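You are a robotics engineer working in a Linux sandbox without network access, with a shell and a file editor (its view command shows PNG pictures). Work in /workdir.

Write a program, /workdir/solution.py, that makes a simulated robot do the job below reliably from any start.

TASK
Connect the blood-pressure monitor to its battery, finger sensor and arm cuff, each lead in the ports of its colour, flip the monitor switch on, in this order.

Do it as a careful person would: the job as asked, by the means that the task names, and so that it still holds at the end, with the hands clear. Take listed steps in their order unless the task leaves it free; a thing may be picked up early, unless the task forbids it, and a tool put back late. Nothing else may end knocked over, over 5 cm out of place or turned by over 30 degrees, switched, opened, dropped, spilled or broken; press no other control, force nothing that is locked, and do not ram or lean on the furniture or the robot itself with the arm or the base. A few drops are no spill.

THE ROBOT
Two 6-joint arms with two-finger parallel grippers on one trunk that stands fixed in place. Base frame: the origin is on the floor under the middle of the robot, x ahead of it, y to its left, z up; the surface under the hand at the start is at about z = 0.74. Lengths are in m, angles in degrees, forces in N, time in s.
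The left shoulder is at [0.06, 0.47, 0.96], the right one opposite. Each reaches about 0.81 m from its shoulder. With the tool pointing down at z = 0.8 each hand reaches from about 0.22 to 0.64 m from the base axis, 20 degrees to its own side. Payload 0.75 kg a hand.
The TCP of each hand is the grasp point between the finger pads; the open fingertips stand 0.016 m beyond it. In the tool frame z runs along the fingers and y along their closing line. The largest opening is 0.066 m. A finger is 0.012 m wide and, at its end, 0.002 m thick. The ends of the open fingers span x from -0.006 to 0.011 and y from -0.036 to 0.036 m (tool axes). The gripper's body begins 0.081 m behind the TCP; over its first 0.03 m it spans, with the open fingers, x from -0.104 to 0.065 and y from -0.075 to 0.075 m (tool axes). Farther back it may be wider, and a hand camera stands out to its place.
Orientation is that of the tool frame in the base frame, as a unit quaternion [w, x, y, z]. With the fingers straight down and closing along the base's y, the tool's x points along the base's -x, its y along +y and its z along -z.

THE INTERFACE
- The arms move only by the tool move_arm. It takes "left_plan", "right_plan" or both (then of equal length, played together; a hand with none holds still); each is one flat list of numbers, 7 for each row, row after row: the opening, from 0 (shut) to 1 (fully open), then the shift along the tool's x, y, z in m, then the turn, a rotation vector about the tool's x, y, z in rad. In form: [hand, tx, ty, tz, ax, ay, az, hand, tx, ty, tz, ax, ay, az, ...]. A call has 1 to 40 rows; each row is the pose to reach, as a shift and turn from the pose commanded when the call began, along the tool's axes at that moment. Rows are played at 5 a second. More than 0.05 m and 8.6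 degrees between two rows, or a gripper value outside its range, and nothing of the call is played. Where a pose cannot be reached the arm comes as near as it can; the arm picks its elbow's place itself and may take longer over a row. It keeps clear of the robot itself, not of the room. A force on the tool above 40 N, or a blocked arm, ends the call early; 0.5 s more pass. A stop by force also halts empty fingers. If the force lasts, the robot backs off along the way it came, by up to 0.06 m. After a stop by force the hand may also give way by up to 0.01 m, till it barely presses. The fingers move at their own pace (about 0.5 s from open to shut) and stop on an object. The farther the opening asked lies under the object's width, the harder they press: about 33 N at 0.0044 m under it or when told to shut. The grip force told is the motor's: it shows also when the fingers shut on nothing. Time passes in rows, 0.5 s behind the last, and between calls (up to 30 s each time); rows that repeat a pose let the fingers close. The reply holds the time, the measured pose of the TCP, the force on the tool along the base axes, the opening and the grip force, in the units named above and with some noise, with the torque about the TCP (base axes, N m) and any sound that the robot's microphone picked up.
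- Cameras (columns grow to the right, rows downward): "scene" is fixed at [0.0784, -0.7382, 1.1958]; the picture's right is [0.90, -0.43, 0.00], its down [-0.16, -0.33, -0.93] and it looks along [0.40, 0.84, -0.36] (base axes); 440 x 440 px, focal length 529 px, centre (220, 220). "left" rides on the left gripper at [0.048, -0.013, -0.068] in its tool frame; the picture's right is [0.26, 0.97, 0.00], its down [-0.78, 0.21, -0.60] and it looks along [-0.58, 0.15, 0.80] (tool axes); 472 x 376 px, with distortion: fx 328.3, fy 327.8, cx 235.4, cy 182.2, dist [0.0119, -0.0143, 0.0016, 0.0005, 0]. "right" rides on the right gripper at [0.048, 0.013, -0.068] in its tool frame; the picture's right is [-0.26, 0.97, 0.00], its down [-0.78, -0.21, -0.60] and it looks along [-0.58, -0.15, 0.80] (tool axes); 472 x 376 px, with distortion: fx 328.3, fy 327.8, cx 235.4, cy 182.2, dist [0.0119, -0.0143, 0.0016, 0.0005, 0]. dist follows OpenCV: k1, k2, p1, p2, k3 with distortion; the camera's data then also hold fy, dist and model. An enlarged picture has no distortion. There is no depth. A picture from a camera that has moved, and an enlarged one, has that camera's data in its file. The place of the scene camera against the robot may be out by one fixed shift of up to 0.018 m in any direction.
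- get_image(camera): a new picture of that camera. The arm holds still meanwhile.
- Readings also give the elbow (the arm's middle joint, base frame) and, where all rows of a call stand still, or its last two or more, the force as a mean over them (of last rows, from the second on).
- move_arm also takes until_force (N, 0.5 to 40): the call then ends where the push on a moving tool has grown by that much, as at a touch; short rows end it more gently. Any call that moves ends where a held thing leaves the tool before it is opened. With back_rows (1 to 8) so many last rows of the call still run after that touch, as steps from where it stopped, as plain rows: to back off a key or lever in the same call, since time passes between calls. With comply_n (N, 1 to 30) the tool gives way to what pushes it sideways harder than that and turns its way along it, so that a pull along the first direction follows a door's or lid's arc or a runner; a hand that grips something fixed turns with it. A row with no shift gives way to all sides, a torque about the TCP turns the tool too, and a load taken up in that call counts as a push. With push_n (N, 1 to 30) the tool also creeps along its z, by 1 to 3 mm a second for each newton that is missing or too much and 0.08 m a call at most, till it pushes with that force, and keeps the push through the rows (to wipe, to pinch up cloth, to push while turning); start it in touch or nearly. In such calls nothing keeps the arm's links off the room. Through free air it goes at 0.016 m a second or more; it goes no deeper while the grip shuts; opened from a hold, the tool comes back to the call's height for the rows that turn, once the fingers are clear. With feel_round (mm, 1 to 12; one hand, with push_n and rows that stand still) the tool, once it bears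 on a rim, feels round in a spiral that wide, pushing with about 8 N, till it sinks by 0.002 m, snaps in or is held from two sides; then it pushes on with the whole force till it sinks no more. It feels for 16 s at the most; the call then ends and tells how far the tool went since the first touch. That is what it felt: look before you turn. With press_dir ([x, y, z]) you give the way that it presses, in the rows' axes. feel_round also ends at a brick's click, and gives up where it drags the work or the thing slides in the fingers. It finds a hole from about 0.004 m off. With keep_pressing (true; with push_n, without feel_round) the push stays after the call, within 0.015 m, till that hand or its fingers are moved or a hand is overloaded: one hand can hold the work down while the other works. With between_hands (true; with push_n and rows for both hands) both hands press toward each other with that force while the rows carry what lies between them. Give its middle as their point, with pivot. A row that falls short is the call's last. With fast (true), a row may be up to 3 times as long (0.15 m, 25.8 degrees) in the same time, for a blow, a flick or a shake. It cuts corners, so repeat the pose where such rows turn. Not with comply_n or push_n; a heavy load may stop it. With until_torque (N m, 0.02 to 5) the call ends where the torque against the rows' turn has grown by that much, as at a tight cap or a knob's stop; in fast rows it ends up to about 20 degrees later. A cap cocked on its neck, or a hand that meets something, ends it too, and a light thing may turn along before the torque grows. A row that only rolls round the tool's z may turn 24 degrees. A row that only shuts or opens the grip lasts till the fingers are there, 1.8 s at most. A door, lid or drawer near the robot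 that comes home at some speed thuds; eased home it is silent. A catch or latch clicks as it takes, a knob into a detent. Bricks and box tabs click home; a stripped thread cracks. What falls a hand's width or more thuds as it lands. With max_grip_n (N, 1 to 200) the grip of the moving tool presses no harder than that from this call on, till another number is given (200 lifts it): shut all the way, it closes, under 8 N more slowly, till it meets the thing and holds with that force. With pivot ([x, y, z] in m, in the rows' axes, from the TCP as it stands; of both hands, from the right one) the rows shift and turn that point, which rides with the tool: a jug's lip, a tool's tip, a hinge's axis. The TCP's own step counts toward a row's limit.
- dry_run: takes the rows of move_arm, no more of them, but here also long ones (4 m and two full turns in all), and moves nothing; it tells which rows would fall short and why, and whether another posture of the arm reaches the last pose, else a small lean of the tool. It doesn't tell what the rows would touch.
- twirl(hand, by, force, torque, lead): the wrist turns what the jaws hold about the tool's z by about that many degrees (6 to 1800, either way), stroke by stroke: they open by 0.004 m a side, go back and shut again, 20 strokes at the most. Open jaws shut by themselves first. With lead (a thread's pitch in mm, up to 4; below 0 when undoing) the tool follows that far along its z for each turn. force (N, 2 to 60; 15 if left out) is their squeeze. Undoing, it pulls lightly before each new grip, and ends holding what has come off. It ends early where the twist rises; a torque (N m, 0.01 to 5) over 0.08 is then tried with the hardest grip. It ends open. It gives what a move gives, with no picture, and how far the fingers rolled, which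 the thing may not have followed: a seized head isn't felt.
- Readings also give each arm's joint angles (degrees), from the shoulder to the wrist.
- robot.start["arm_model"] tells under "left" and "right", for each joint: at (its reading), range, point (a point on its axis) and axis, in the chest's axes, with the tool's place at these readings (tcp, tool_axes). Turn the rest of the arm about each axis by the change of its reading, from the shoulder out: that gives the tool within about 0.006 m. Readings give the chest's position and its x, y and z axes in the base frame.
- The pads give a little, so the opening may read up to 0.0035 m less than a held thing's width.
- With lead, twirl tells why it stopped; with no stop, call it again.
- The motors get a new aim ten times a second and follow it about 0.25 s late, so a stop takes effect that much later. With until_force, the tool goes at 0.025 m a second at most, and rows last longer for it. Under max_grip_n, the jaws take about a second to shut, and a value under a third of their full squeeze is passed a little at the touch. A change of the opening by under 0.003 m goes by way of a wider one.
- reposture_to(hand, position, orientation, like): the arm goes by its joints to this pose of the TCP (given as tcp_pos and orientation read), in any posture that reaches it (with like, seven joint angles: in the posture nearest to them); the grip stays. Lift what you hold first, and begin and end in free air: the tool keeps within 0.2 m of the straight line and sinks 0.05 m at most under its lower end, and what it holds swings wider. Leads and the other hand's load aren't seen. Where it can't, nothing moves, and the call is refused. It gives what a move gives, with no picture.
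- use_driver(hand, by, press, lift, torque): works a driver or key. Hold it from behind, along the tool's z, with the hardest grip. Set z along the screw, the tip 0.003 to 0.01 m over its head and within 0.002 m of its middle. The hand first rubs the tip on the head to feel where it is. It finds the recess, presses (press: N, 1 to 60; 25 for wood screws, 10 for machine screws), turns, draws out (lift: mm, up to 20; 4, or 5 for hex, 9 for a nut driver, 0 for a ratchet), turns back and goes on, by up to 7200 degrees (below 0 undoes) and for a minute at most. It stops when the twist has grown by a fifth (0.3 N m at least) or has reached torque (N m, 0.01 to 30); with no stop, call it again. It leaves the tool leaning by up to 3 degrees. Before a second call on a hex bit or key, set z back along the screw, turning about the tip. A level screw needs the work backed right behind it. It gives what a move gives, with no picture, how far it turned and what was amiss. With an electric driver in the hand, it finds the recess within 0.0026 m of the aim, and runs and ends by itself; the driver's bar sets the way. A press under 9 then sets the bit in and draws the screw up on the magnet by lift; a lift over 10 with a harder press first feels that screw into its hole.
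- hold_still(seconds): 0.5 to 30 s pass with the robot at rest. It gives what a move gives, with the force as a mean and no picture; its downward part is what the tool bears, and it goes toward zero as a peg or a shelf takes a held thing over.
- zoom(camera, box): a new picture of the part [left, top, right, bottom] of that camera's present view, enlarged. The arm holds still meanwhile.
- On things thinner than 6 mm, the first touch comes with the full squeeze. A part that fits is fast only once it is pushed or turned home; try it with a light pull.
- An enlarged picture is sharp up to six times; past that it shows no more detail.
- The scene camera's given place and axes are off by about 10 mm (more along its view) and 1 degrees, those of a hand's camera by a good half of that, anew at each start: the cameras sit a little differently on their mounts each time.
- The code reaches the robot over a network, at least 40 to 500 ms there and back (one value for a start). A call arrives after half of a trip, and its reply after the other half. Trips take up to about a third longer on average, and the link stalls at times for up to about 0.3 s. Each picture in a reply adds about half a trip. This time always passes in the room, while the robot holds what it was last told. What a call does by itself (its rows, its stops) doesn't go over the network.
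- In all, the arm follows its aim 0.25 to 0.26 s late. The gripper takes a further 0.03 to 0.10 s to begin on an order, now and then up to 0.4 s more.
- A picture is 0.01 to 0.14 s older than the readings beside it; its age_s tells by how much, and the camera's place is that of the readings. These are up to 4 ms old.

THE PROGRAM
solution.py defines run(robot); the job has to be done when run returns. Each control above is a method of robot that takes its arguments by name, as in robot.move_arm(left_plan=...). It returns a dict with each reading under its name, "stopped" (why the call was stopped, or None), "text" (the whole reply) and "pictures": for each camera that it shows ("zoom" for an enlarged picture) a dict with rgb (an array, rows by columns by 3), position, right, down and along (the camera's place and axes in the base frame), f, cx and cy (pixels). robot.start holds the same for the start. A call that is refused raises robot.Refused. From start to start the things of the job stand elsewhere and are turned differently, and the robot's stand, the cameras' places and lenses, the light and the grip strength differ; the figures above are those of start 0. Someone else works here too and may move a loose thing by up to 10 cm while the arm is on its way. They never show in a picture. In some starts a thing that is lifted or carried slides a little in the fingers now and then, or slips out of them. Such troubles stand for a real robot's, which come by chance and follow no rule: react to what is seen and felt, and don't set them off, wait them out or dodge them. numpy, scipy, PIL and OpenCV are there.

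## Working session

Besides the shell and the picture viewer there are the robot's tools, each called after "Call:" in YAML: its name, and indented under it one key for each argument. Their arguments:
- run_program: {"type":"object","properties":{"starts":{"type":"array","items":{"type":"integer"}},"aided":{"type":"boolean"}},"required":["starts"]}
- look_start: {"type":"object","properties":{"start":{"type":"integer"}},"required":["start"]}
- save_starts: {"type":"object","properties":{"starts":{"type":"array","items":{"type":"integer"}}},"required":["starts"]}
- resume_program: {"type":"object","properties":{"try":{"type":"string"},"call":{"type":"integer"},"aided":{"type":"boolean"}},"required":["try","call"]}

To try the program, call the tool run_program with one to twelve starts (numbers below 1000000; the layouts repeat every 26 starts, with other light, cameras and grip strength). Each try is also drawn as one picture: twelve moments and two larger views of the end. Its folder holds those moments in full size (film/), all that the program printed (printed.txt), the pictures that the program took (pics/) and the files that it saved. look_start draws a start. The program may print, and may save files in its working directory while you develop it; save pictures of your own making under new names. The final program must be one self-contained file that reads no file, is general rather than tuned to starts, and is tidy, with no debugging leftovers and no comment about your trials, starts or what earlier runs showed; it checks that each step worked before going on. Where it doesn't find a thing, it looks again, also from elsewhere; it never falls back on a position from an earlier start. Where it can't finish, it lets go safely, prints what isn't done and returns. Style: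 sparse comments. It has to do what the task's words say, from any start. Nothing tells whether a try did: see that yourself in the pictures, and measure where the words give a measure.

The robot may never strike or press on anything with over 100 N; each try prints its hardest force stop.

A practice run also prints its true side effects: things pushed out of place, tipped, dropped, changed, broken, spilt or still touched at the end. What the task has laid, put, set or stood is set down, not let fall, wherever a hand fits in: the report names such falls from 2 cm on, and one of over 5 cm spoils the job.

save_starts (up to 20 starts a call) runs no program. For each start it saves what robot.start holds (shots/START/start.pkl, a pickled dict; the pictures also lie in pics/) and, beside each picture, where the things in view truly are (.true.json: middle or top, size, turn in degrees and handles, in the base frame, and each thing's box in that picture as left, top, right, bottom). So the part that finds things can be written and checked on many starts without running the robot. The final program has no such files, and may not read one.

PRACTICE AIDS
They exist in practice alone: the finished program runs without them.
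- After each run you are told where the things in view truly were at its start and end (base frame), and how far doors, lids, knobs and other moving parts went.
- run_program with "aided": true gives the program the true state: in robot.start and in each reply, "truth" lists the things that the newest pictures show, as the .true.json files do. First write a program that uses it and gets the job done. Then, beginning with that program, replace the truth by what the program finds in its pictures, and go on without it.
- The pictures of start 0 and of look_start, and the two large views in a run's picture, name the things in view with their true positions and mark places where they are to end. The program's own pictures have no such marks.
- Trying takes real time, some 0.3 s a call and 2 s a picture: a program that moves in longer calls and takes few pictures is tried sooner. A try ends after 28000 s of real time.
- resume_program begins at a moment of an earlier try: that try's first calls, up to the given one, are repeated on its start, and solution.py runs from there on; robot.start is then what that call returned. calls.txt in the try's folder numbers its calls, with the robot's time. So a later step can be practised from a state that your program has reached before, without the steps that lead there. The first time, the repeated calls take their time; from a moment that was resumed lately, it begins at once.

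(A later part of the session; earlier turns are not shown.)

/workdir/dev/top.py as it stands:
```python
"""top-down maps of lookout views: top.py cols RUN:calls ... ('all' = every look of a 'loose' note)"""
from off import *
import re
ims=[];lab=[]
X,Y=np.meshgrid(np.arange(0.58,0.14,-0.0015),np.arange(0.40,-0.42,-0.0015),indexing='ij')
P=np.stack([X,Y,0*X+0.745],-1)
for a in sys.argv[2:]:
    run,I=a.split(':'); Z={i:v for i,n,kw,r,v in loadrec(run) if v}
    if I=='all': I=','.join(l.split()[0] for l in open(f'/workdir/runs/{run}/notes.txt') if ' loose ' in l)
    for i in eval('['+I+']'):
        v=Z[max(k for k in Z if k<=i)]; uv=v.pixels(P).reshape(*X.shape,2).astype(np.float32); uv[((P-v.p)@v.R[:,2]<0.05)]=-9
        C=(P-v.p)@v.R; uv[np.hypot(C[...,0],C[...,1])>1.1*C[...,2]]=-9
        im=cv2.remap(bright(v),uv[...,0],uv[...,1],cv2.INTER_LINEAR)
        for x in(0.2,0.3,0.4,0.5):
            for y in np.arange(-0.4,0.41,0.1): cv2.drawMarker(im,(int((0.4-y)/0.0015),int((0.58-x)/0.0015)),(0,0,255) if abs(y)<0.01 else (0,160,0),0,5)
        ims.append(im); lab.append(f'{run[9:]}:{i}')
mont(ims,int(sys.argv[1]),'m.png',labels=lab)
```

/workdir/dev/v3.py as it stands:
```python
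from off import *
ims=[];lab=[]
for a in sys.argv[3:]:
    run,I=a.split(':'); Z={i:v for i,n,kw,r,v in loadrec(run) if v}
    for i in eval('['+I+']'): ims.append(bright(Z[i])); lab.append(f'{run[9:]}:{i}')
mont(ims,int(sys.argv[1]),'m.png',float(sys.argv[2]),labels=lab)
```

View /workdir/dev/m1.png

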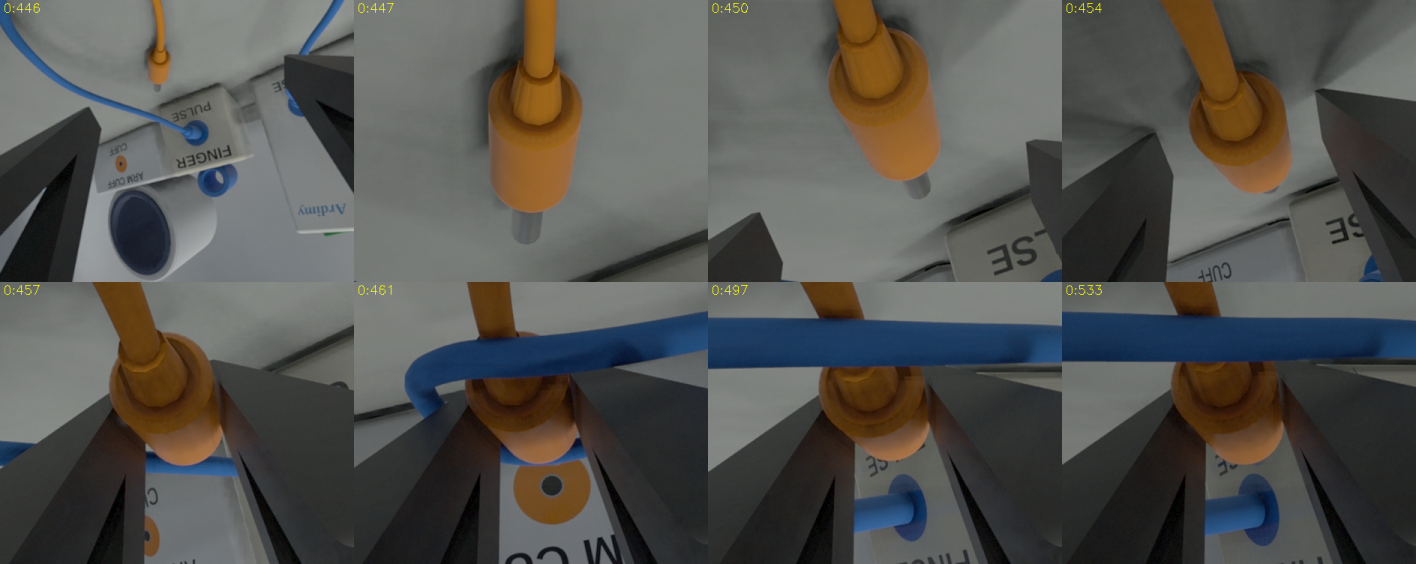

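View /workdir/dev/m2.png

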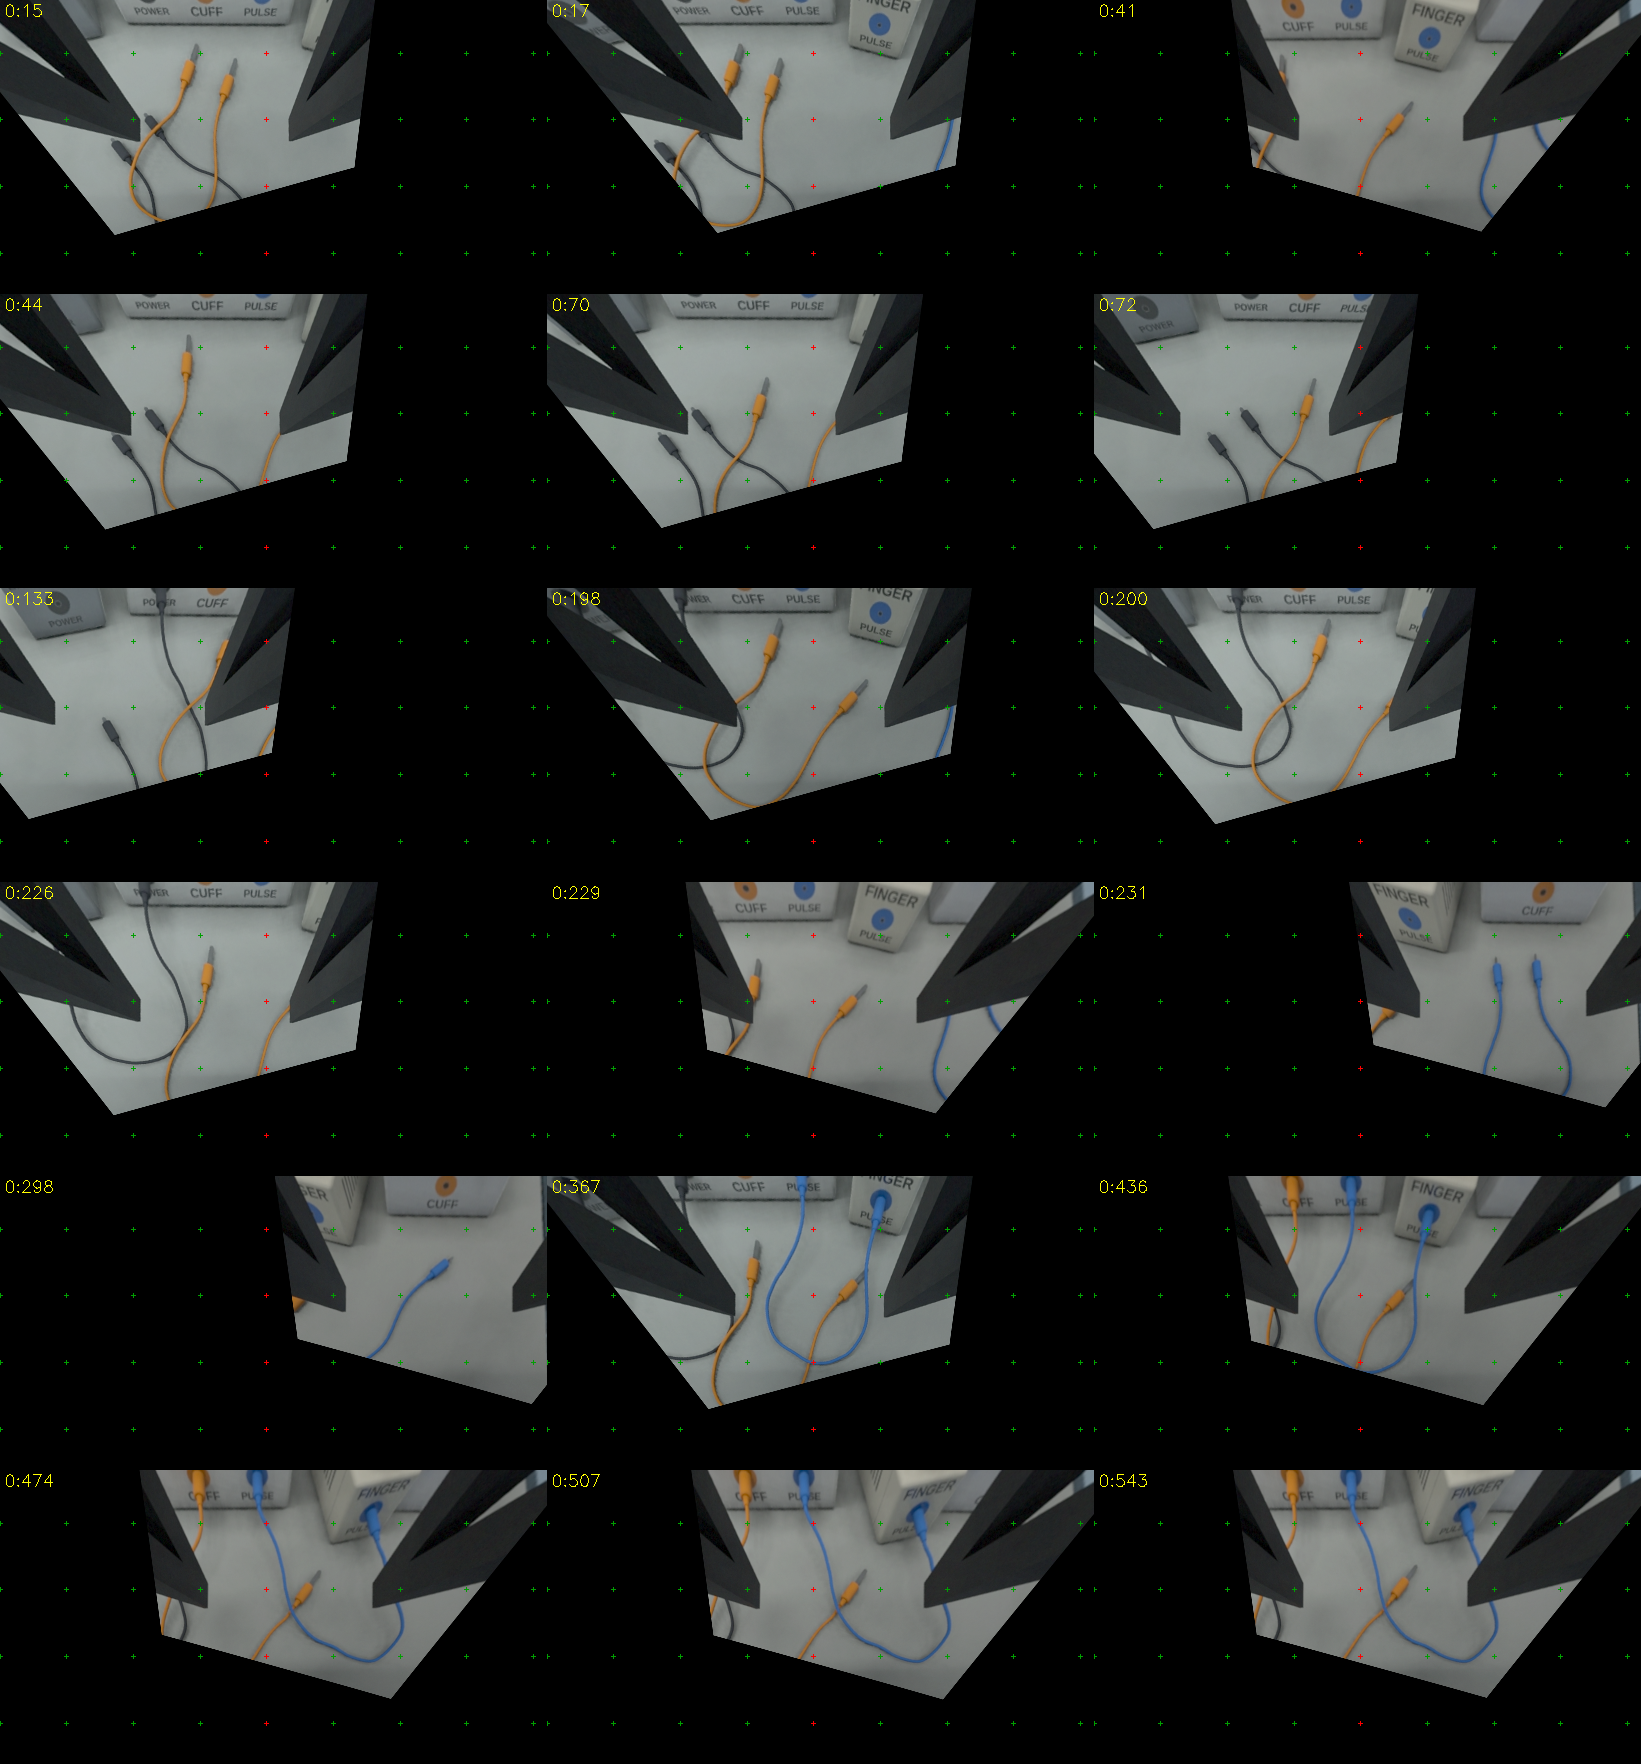

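```bash
cd /workdir/dev; ls ../runs | tail -30 | tr '\n' ' '; for r in 029_start5 029_start14 029_start23 029_start2 029_start9; do echo $r; grep -n "loose\|== \|move \|stow" ../runs/$r/notes.txt | cut -d: -f2- | cut -c1-130; done
```

```text
015_start0 016_start0 016_start11 016_start20 016_start23 016_start3 016_start8 017_start23 018_start23 019_start23 020_start23 021_start23 022_start23 023_start0 024_start0 024_start11 024_start14 024_start20 024_start23 024_start5 025_start5 026_start5 027_start5 028_start5 029_start0 029_start14 029_start2 029_start23 029_start5 029_start9 029_start5
 14 loose orange -0.01 ([440, 29, 747], -28) ([411, -23, 747], -29)
 14 stow [410.   72.6] [410. -64.]
 14 == black
 17 loose black 0.18 ([422, 205, 747], 12) ([436, 148, 747], 10)
 77 == black
 81 loose black 0.21 ([424, 207, 747], 6)
140 loose orange 0.0 ([448, 19, 747], -28) ([420, -34, 747], -25)
140 stow [410.   69.4] [410. -67.]
143 loose -1 [410.  -63.8] ([411, -23, 747], -28) ([441, 28, 747], -32)
155 move left [410.  -63.8 747. ] -20 [ 1.2 -0.1  1.3]
167 loose -1 [410.  -63.3] ([410, -62, 747], -37) ([442, 28, 747], -32)
170 loose 1 [410.   67.3] ([450, 18, 747], -31) ([423, -75, 747], -36)
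183 move left [410.   67.3 747. ] -10 [-7.9  7.4  2.6]
194 loose 1 [410.   65.8] ([424, 59, 747], -26)
194 == blue
197 loose blue -0.19 ([424, -165, 747], -22) ([400, -219, 747], -23)
253 == blue
257 loose blue -0.22 ([401, -219, 747], -48)
280 == blue
284 loose blue -0.22 ([405, -217, 747], -50)
346 == orange
350 loose orange -0.0 ([416, 70, 747], -29) ([408, -61, 747], -43)
410 == orange
415 loose orange -0.06 ([408, -60, 747], -44)
029_start14
 15 loose orange 0.03 ([402, 58, 747], 35) ([436, 9, 747], 35)
 15 stow [410.  103.5] [410.  -34.3]
 15 == black
 17 loose black 0.2 ([444, 230, 747], 26) ([469, 177, 747], 25)
 75 == black
 79 loose black 0.23 ([443, 231, 747], 20)
141 loose orange 0.03 ([402, 57, 747], 35) ([436, 9, 747], 34)
141 stow [410.  100.2] [410.  -38.6]
144 loose -1 [410. -44.] ([476, 1, 747], 34) ([433, 50, 747], 36)
161 move right [410. -44. 747.] 17 [-53.9  12.7   1.9]
172 loose -1 [410.  -40.8] ([404, -51, 747], 15) ([429, 49, 747], 33)
175 loose 1 [410.   96.5] ([400, 55, 747], 31) ([370, -40, 747], 13)
188 move left [410.   96.5 747. ] 20 [  7.1 -16.4  -0.7]
199 loose 1 [410.   95.5] ([412, 93, 747], 23) ([382, -41, 747], 7)
199 == blue
201 loose blue -0.27 ([440, -238, 747], 18) ([463, -297, 747], 16)
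268 == blue
272 loose blue -0.3 ([459, -293, 747], -48)
342 == orange
347 loose orange 0.02 ([411, 94, 747], 23) ([381, -42, 747], 2)
413 == orange
418 loose orange -0.04 ([424, -81, 747], -14)
029_start23
 14 loose orange -0.09 ([452, -62, 747], -12) ([440, -122, 747], -12)
 14 stow [410.   57.8] [410.  -78.3]
 14 == black
 17 loose black 0.19 ([414, 216, 747], -3) ([408, 155, 747], -4)
 75 == black
 79 loose black 0.22 ([421, 219, 747], -6)
141 loose orange -0.09 ([453, -63, 747], -12) ([440, -123, 747], -12)
141 stow [410.   61.3] [410.  -74.9]
143 loose 1 [410.   55.7] ([447, -65, 747], -14) ([434, -126, 747], -14)
156 move right [410.   55.7 747. ] 16 [-7.4 27.9  3.3]
168 loose 1 [410.   90.1] ([420, 91, 747], 28)
171 loose -1 [410. -75.] ([441, -123, 747], -12)
186 move right [410. -75. 747.] 2 [-10.7  26.2   3.3]
197 loose -1 [410.  -75.8] ([411, -69, 747], 0)
197 == blue
199 loose blue -0.2 ([387, -174, 747], 23) ([413, -230, 747], 22)
259 == blue
263 loose blue -0.23 ([419, -230, 747], -44)
331 == orange
336 loose orange 0.01 ([420, 92, 747], 29) ([415, -45, 747], 5)
395 == orange
400 loose orange -0.05 ([413, -102, 747], -12)
029_start2
 16 loose orange 0.09 ([410, 118, 747], -20) ([390, 63, 747], -23)
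 16 stow [410.   91.5] [410.  -44.7]
 18 loose -1 [410.  -43.3] ([390, 62, 747], -22)
 33 move left [410.  -43.3 747. ] -22 [22.5 -9.9 -6.3]
 45 loose -1 [410.  -74.9] ([453, -65, 747], -47) ([468, 92, 747], -18)
 48 loose 1 [410.   90.7] ([416, 117, 747], -21)
 63 move left [410.   90.7 747. ] -15 [27.9 -9.9 -4.4]
 74 loose 1 [410.   91.5] ([414, 93, 747], -21) ([406, -30, 747], -45)
 74 == black
 76 loose black 0.21 ([434, 241, 747], -9) ([421, 186, 747], -5)
137 == black
141 loose black 0.19 ([421, 187, 747], -5)
202 loose orange 0.01 ([460, 56, 747], -22) ([401, -29, 747], -39)
202 stow [410.   88.7] [410.  -47.1]
205 loose -1 [410.  -79.3] ([448, -59, 747], -41) ([521, 31, 747], -22)
220 move left [440.  -79.3 747. ] -24 [-23.1  12.6  -2.1]
232 loose -1 [410.  -77.1] ([439, -79, 747], -44) ([519, 32, 747], -20)
235 loose 1 [410.   87.5] ([460, 59, 747], -21) ([394, -48, 747], -44)
250 move left [410.   87.5 747. ] -9 [ 28.7 -19.   -2.9]
261 loose 1 [410.   87.1] ([422, 77, 747], -19)
261 == blue
264 loose blue -0.15 ([403, -124, 747], 30) ([440, -177, 747], 29)
329 == blue
333 loose blue -0.12 ([405, -122, 747], 16)
398 == orange
402 loose orange -0.0 ([476, 50, 747], -22) ([438, -82, 747], -49)
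466 == orange
471 loose orange -0.08 ([438, -76, 747], -42)
565 == orange
579 loose orange -0.05 ([543, -94, 747], -7)
595 == orange
599 loose orange -0.09 ([552, -66, 747], 1)
627 move right [538.8 -41.3 747. ] 5 [-49.8  23.    6.3]
634 == orange
638 loose orange -0.07 ([546, -69, 747], 177)
640 == orange
644 loose orange -0.07 ([549, -70, 747], 177)
646 == orange
650 loose orange -0.07 ([547, -70, 747], 178)
652 == orange
656 loose orange -0.07 ([549, -70, 747], 177)
658 == orange
662 loose orange -0.07 ([548, -70, 747], 177)
664 == orange
668 loose orange -0.07 ([549, -70, 747], 177)
670 == orange
674 loose orange -0.07 ([545, -69, 747], 178)
676 == orange
680 loose orange -0.07 ([550, -70, 747], 177)
029_start9
 15 loose orange 0.05 ([402, 75, 747], -25) ([373, 21, 747], -25)
 15 stow [410.   93.6] [410.  -42.3]
 15 == black
 17 loose black 0.18 ([398, 206, 747], 17) ([421, 152, 747], 20)
 78 == black
 82 loose black 0.21 ([400, 207, 747], 10)
142 loose orange 0.05 ([417, 89, 747], -24) ([373, 21, 747], -25)
142 stow [410.   87.1] [410.  -48.8]
145 loose -1 [410.  -94.5] ([400, -6, 747], -33) ([455, 56, 747], -30)
161 move left [410.  -94.5 747. ] -25 [-21.5   7.9  -0.1]
173 loose -1 [410.  -90.1] ([410, -90, 747], -54)
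176 loose 1 [410.   85.2] ([419, 88, 747], -25)
176 == blue
179 loose blue -0.25 ([457, -223, 747], 17) ([480, -283, 747], 17)
244 == blue
248 loose blue -0.28 ([473, -280, 747], -40)
320 == orange
324 loose orange -0.0 ([455, 56, 747], -30) ([406, -93, 747], -57)
394 == orange
399 loose orange -0.09 ([410, -88, 747], -53)
```

```bash
cd /workdir/dev; python3 top.py 3 029_start5:140,350,415 029_start14:141,347,418 029_start23:141,336,400 029_start2:202,402,471 029_start9:142,324,399; cp m.png m2.png; python3 v3.py 4 0.75 029_start2:478,481,484,487,490,493,496,500 ; sed -n '/^466/,$p' ../runs/029_start2/notes.txt | grep -v "track" | head -100 | cut -c1-150
```

```text
466 == orange
471 loose orange -0.08 ([438, -76, 747], -42)
471 cover 0.0
476 port [ 501.  -260.1  791.9] [57.2 -0.   2.9] 1.0
479 port [ 503.7 -259.   795.2] [57.2 -0.1  3.2] 1.0
481 plugs ([423, -70, 760], -35)
482 plug [-1.5  3.9 70.2] [-38.4 -11.7  40.9] 35 [ -6.2 -15.3   3.9]
485 plug [15.2 -3.7 33.5] [-38.6  -4.2  42.1] 34 [ -8.6 -16.5   5.4]
488 plug [ 5.5 -1.2 13.2] [-40.8  -0.9  40.2] 35 [-10.4 -18.    5.7]
491 plug [ 4.5 -0.  12.1] [-40.9  -0.4  40.1] 34 [-1.   2.5  7.1]
491 lying [ 4.5 -0.  12.1] 44.4 0
494 held [ -0.7  -0.2 -11.2] 37.2 53 0.0 14.0
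498 held [ -0.6  -0.1 -11. ] 36.8 50 0.0 13.9
500 held [ -0.6  -0.1 -11. ] 36.8 49 0.0 13.9
500 aim -34.2 [-0.   0.9  0.1]
502 held [ -0.6  -0.  -11. ] 36.7 47 0.0 13.9
502 aim -19.8 [-0.   1.9  0.5]
502   feed -19.8 [-0.   1.9  0.5] 0.0 [-8.8 -5.3  5.4]
503   feed -17.5 [ 0.   0.8 -0.3] 0.7 [-6.7 -6.   5.7]
504   feed -14.0 [ 0.  -0.2 -0.8] 0.1 [-7.9 -5.9  6.4]
505   feed -11.9 [ 0.   0.3 -0.2] 0.7 [-6.1 -4.5  5.8]
507 held [ -0.3  -0.  -11. ] 36.6 46 0.0 13.9
507   feed -8.9 [-0.1 -1.   1.3] 0.1 [-9.  -5.1  4.8]
508   feed -7.2 [-0.   0.3  0.1] 0.2 [-6.  -5.1  5. ]
509   feed -6.0 [ 0.   0.9 -0. ] 0.3 [-8.8 -6.   4.8]
511 held [ -0.3  -0.1 -11. ] 36.6 45 0.0 13.9
511   feed -4.1 [-0.   0.8  0.7] 0.0 [-8.8 -5.1  5.2]
512   feed -3.2 [-0.  -0.4  0.4] 0.0 [-8.6 -3.9  6.1]
513   feed -2.9 [ 0.  -0.2 -0.2] 0.5 [-7.5 -3.5  6.2]
514   feed -1.9 [ 0.   0.4 -0.7] 0.2 [-9.5 -5.5  5.2]
516 held [ -0.2  -0.1 -11. ] 36.6 45 0.0 13.9
516   feed -1.0 [ 0.   0.1 -0.1] 0.1 [-10.1  -5.7   5. ]
517   feed 0.7 [-0.1  1.6  1.3] 0.0 [-3.2 -2.4  4.7]
518   feed 1.5 [ 0.  -0.2 -0.1] 0.1 [-7.  -3.3  4.6]
519   feed 1.7 [ 0.  -0.2 -0.6] 0.6 [-9.1 -4.3  4.9]
520   feed 1.7 [ 0.  -0.1 -0.3] 1.3 [-9.4 -4.5  4.9]
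521   feed 3.1 [-0.  -0.2  0.1] 0.6 [-9.1 -5.   5. ]
522   feed 3.4 [-0.  -0.2  0.1] 1.0 [-9.1 -4.9  4.2]
523   feed 3.8 [ 0.   0.  -0.1] 1.2 [-9.2 -5.2  4.8]
524   feed 4.1 [ 0.  -0.1 -0.1] 1.5 [-9.8 -4.   5.6]
525   push 2 5.8 [-0.  -0.1  0. ] [-5.4  0.   6.1] 
526   push 2 7.0 [ 0.  -0.5 -0.6] [-9.1 -3.   6.9] 
527   push 5 8.1 [ 0.  -0.8 -0.4] [-11.3  -3.9   4.6] 
528   push 6 9.9 [ 0.  -0.7 -0.6] [-11.9  -3.9   3.6] 
529   push 6 11.0 [ 0.  -0.8 -0.7] [-15.6  -4.    5.1] 
530   push 7 11.5 [ 0.  -1.  -0.7] [-13.9  -3.2   3.1] 
531   push 9 12.6 [ 0.  -0.9 -0.6] [-12.9  -2.6   2.8] 
532   push 11 15.0 [ 0.1 -1.5 -1. ] [-13.1  -2.    3.5] 
533   push 11 17.5 [ 0.1 -1.6 -1.4] [-16.6  -5.4   7.6] 
534   push 11 18.3 [ 0.1 -1.6 -1.3] [-21.   -6.2   8.2] 
535   push 12 18.8 [ 0.1 -1.7 -1.3] [-22.2  -6.2   7.2] 
536   push 14 20.2 [ 0.1 -1.6 -1.5] [-18.8  -4.4   4.9] 
537   push 15 23.0 [ 0.  -2.5 -0.9] [-19.4  -6.4   2.6] 
538   push 15 27.9 [ 0.  -3.4 -0.5] [-23.2  -5.6   6.1] 
539   push 15 32.0 [ 0.  -3.5 -0.3] [-22.9  -5.6   7.1] 
540   push 15 37.5 [ 0.  -4.3 -0.2] [-21.3  -5.    6. ] 
542 held [ -0.8  -0.  -10.9] 39.0 49 0.0 13.2
542   straighten -2.2
544 held [ -0.7  -0.  -10.9] 39.0 49 0.0 13.2
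544   straighten -0.1
545   push 5 37.3 [ 0.1 -2.4 -1.9] [-13.6  -4.5   5.5] 
546   push 8 38.4 [ 0.1 -2.5 -2.3] [-14.7  -1.4   8.4] 
548 held [ -0.7  -0.1 -11. ] 38.2 49 0.0 13.2
548   straighten 0.2
549   push 5 38.6 [ 0.1 -2.9 -2. ] [-15.1  -4.1   8.5] 
550   push 8 38.7 [ 0.1 -3.  -2.3] [-15.8  -3.6   6.3] 
551   push 10 40.1 [ 0.1 -2.7 -2.1] [-17.8  -1.6   7.5] 
552   push 11 42.2 [ 0.1 -3.7 -2. ] [-18.2  -4.1   4.5] 
553 MISS orange
556 held [ -0.6  -0.1 -11. ] 40.3 48 0.0 13.2
556 MISS orange
565 FAILED orange port lost from sight
565 == orange
577 orange (0.74, [521, 92, 756]) (0.96, [490, -81, 795]) (0.85, [556, 65, 786]) (0.99, [524, -296, 789])
579 loose orange -0.05 ([543, -94, 747], -7)
579 cover 0.05
584 port [ 484.  -264.6  791.9] [57.2  0.4  2.9] 1.0
587 port [ 487.2 -263.4  795.5] [57.2  0.3  3.3] 1.0
589 plugs ([505, -70, 754], -3)
591 plugs ([510, -62, 758], -3)
592 plug [-13.3  17.6  71.4] [-37.8  -0.4  43.1] 68 [10.7 11.8 -8.6]
595 plug [21.8  2.2 48.3] [-38.1   4.3  42.6] 29 [-17.7  -6.8  21.2]
595 FAILED orange plug not clear
595 == orange
599 loose orange -0.09 ([552, -66, 747], 1)
599 cover 0.05
599 CROSSED [5.5 8.3 0. ]
603 plugs ([492, -50, 761], 8)
605 plugs
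607 plugs
609 plugs ([501, -47, 761], -3)
611 plugs ([501, -45, 765], -4)
612 plug [-18.5   4.9  78.2] [-42.1   7.1  38.2] 64 [ 2.3  4.4 -9. ]
615 plug [ 24.5 -11.3  47.3] [-40.6  -0.3  40.4] 45 [-17.4 -11.1  17. ]
619 plug [ 30.5 -13.1  40.6] [-40.4  -4.5  40.4] 48 [ 4.  17.  -4.5]
623 plug [ 29.3 -17.2  33.9] [-39.8  -6.   40.8] 49 [2.7 6.7 2.4]
626 plug [ 27.1 -13.4  40.5] [-40.1  -6.6  40.4] 50 [ 1.1 17.8 -2.7]
626 lying [27.1 -0.  40.5] 45.2 0
627 move right [538.8 -41.3 747. ] 5 [-49.8  23.    6.3]
634 == orangeTraceback (most recent call last):
  File "/workdir/dev/v3.py", line 5, in <module>
    for i in eval('['+I+']'): ims.append(bright(Z[i])); lab.append(f'{run[9:]}:{i}')
                                                ~^^^
KeyError: 484
```

View /workdir/dev/m2.png

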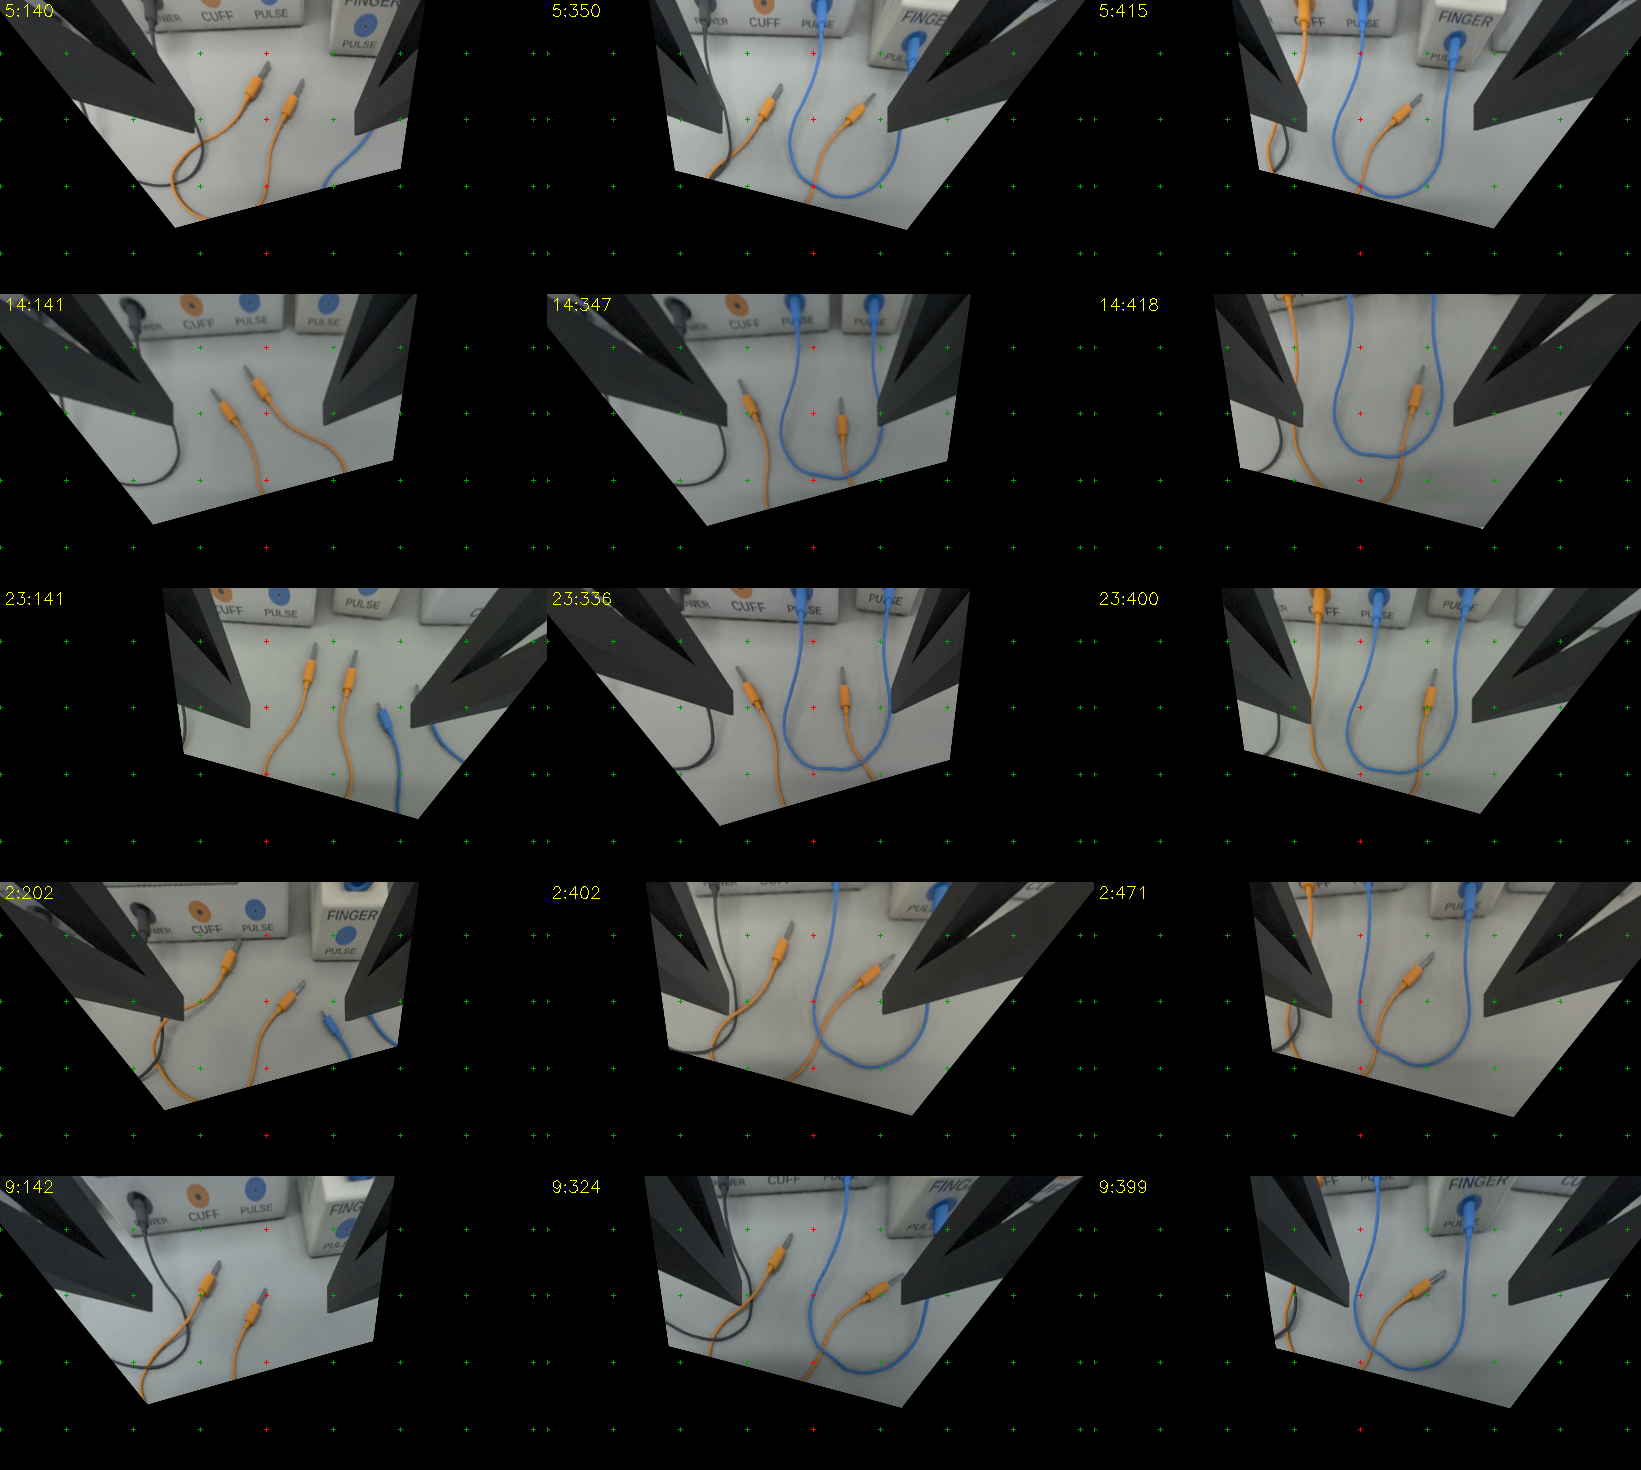

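```bash
cd /workdir/dev; python3 v3.py 4 0.75 029_start2:481,482,485,488,491,494,498,502,516,542,548,556; cp m.png m1.png; ls ../runs/029_start2/ ../runs/029_start2/film
```

```text
../runs/029_start2/:
calls.txt
film
film.png
notes.txt
pics
printed.txt
rec.pkl
solution.py

../runs/029_start2/film:
00_0s.png
01_38s.png
02_71s.png
03_119s.png
04_171s.png
05_237s.png
06_330s.png
07_456s.png
08_593s.png
09_732s.png
10_856s.png
11_975s.png
```

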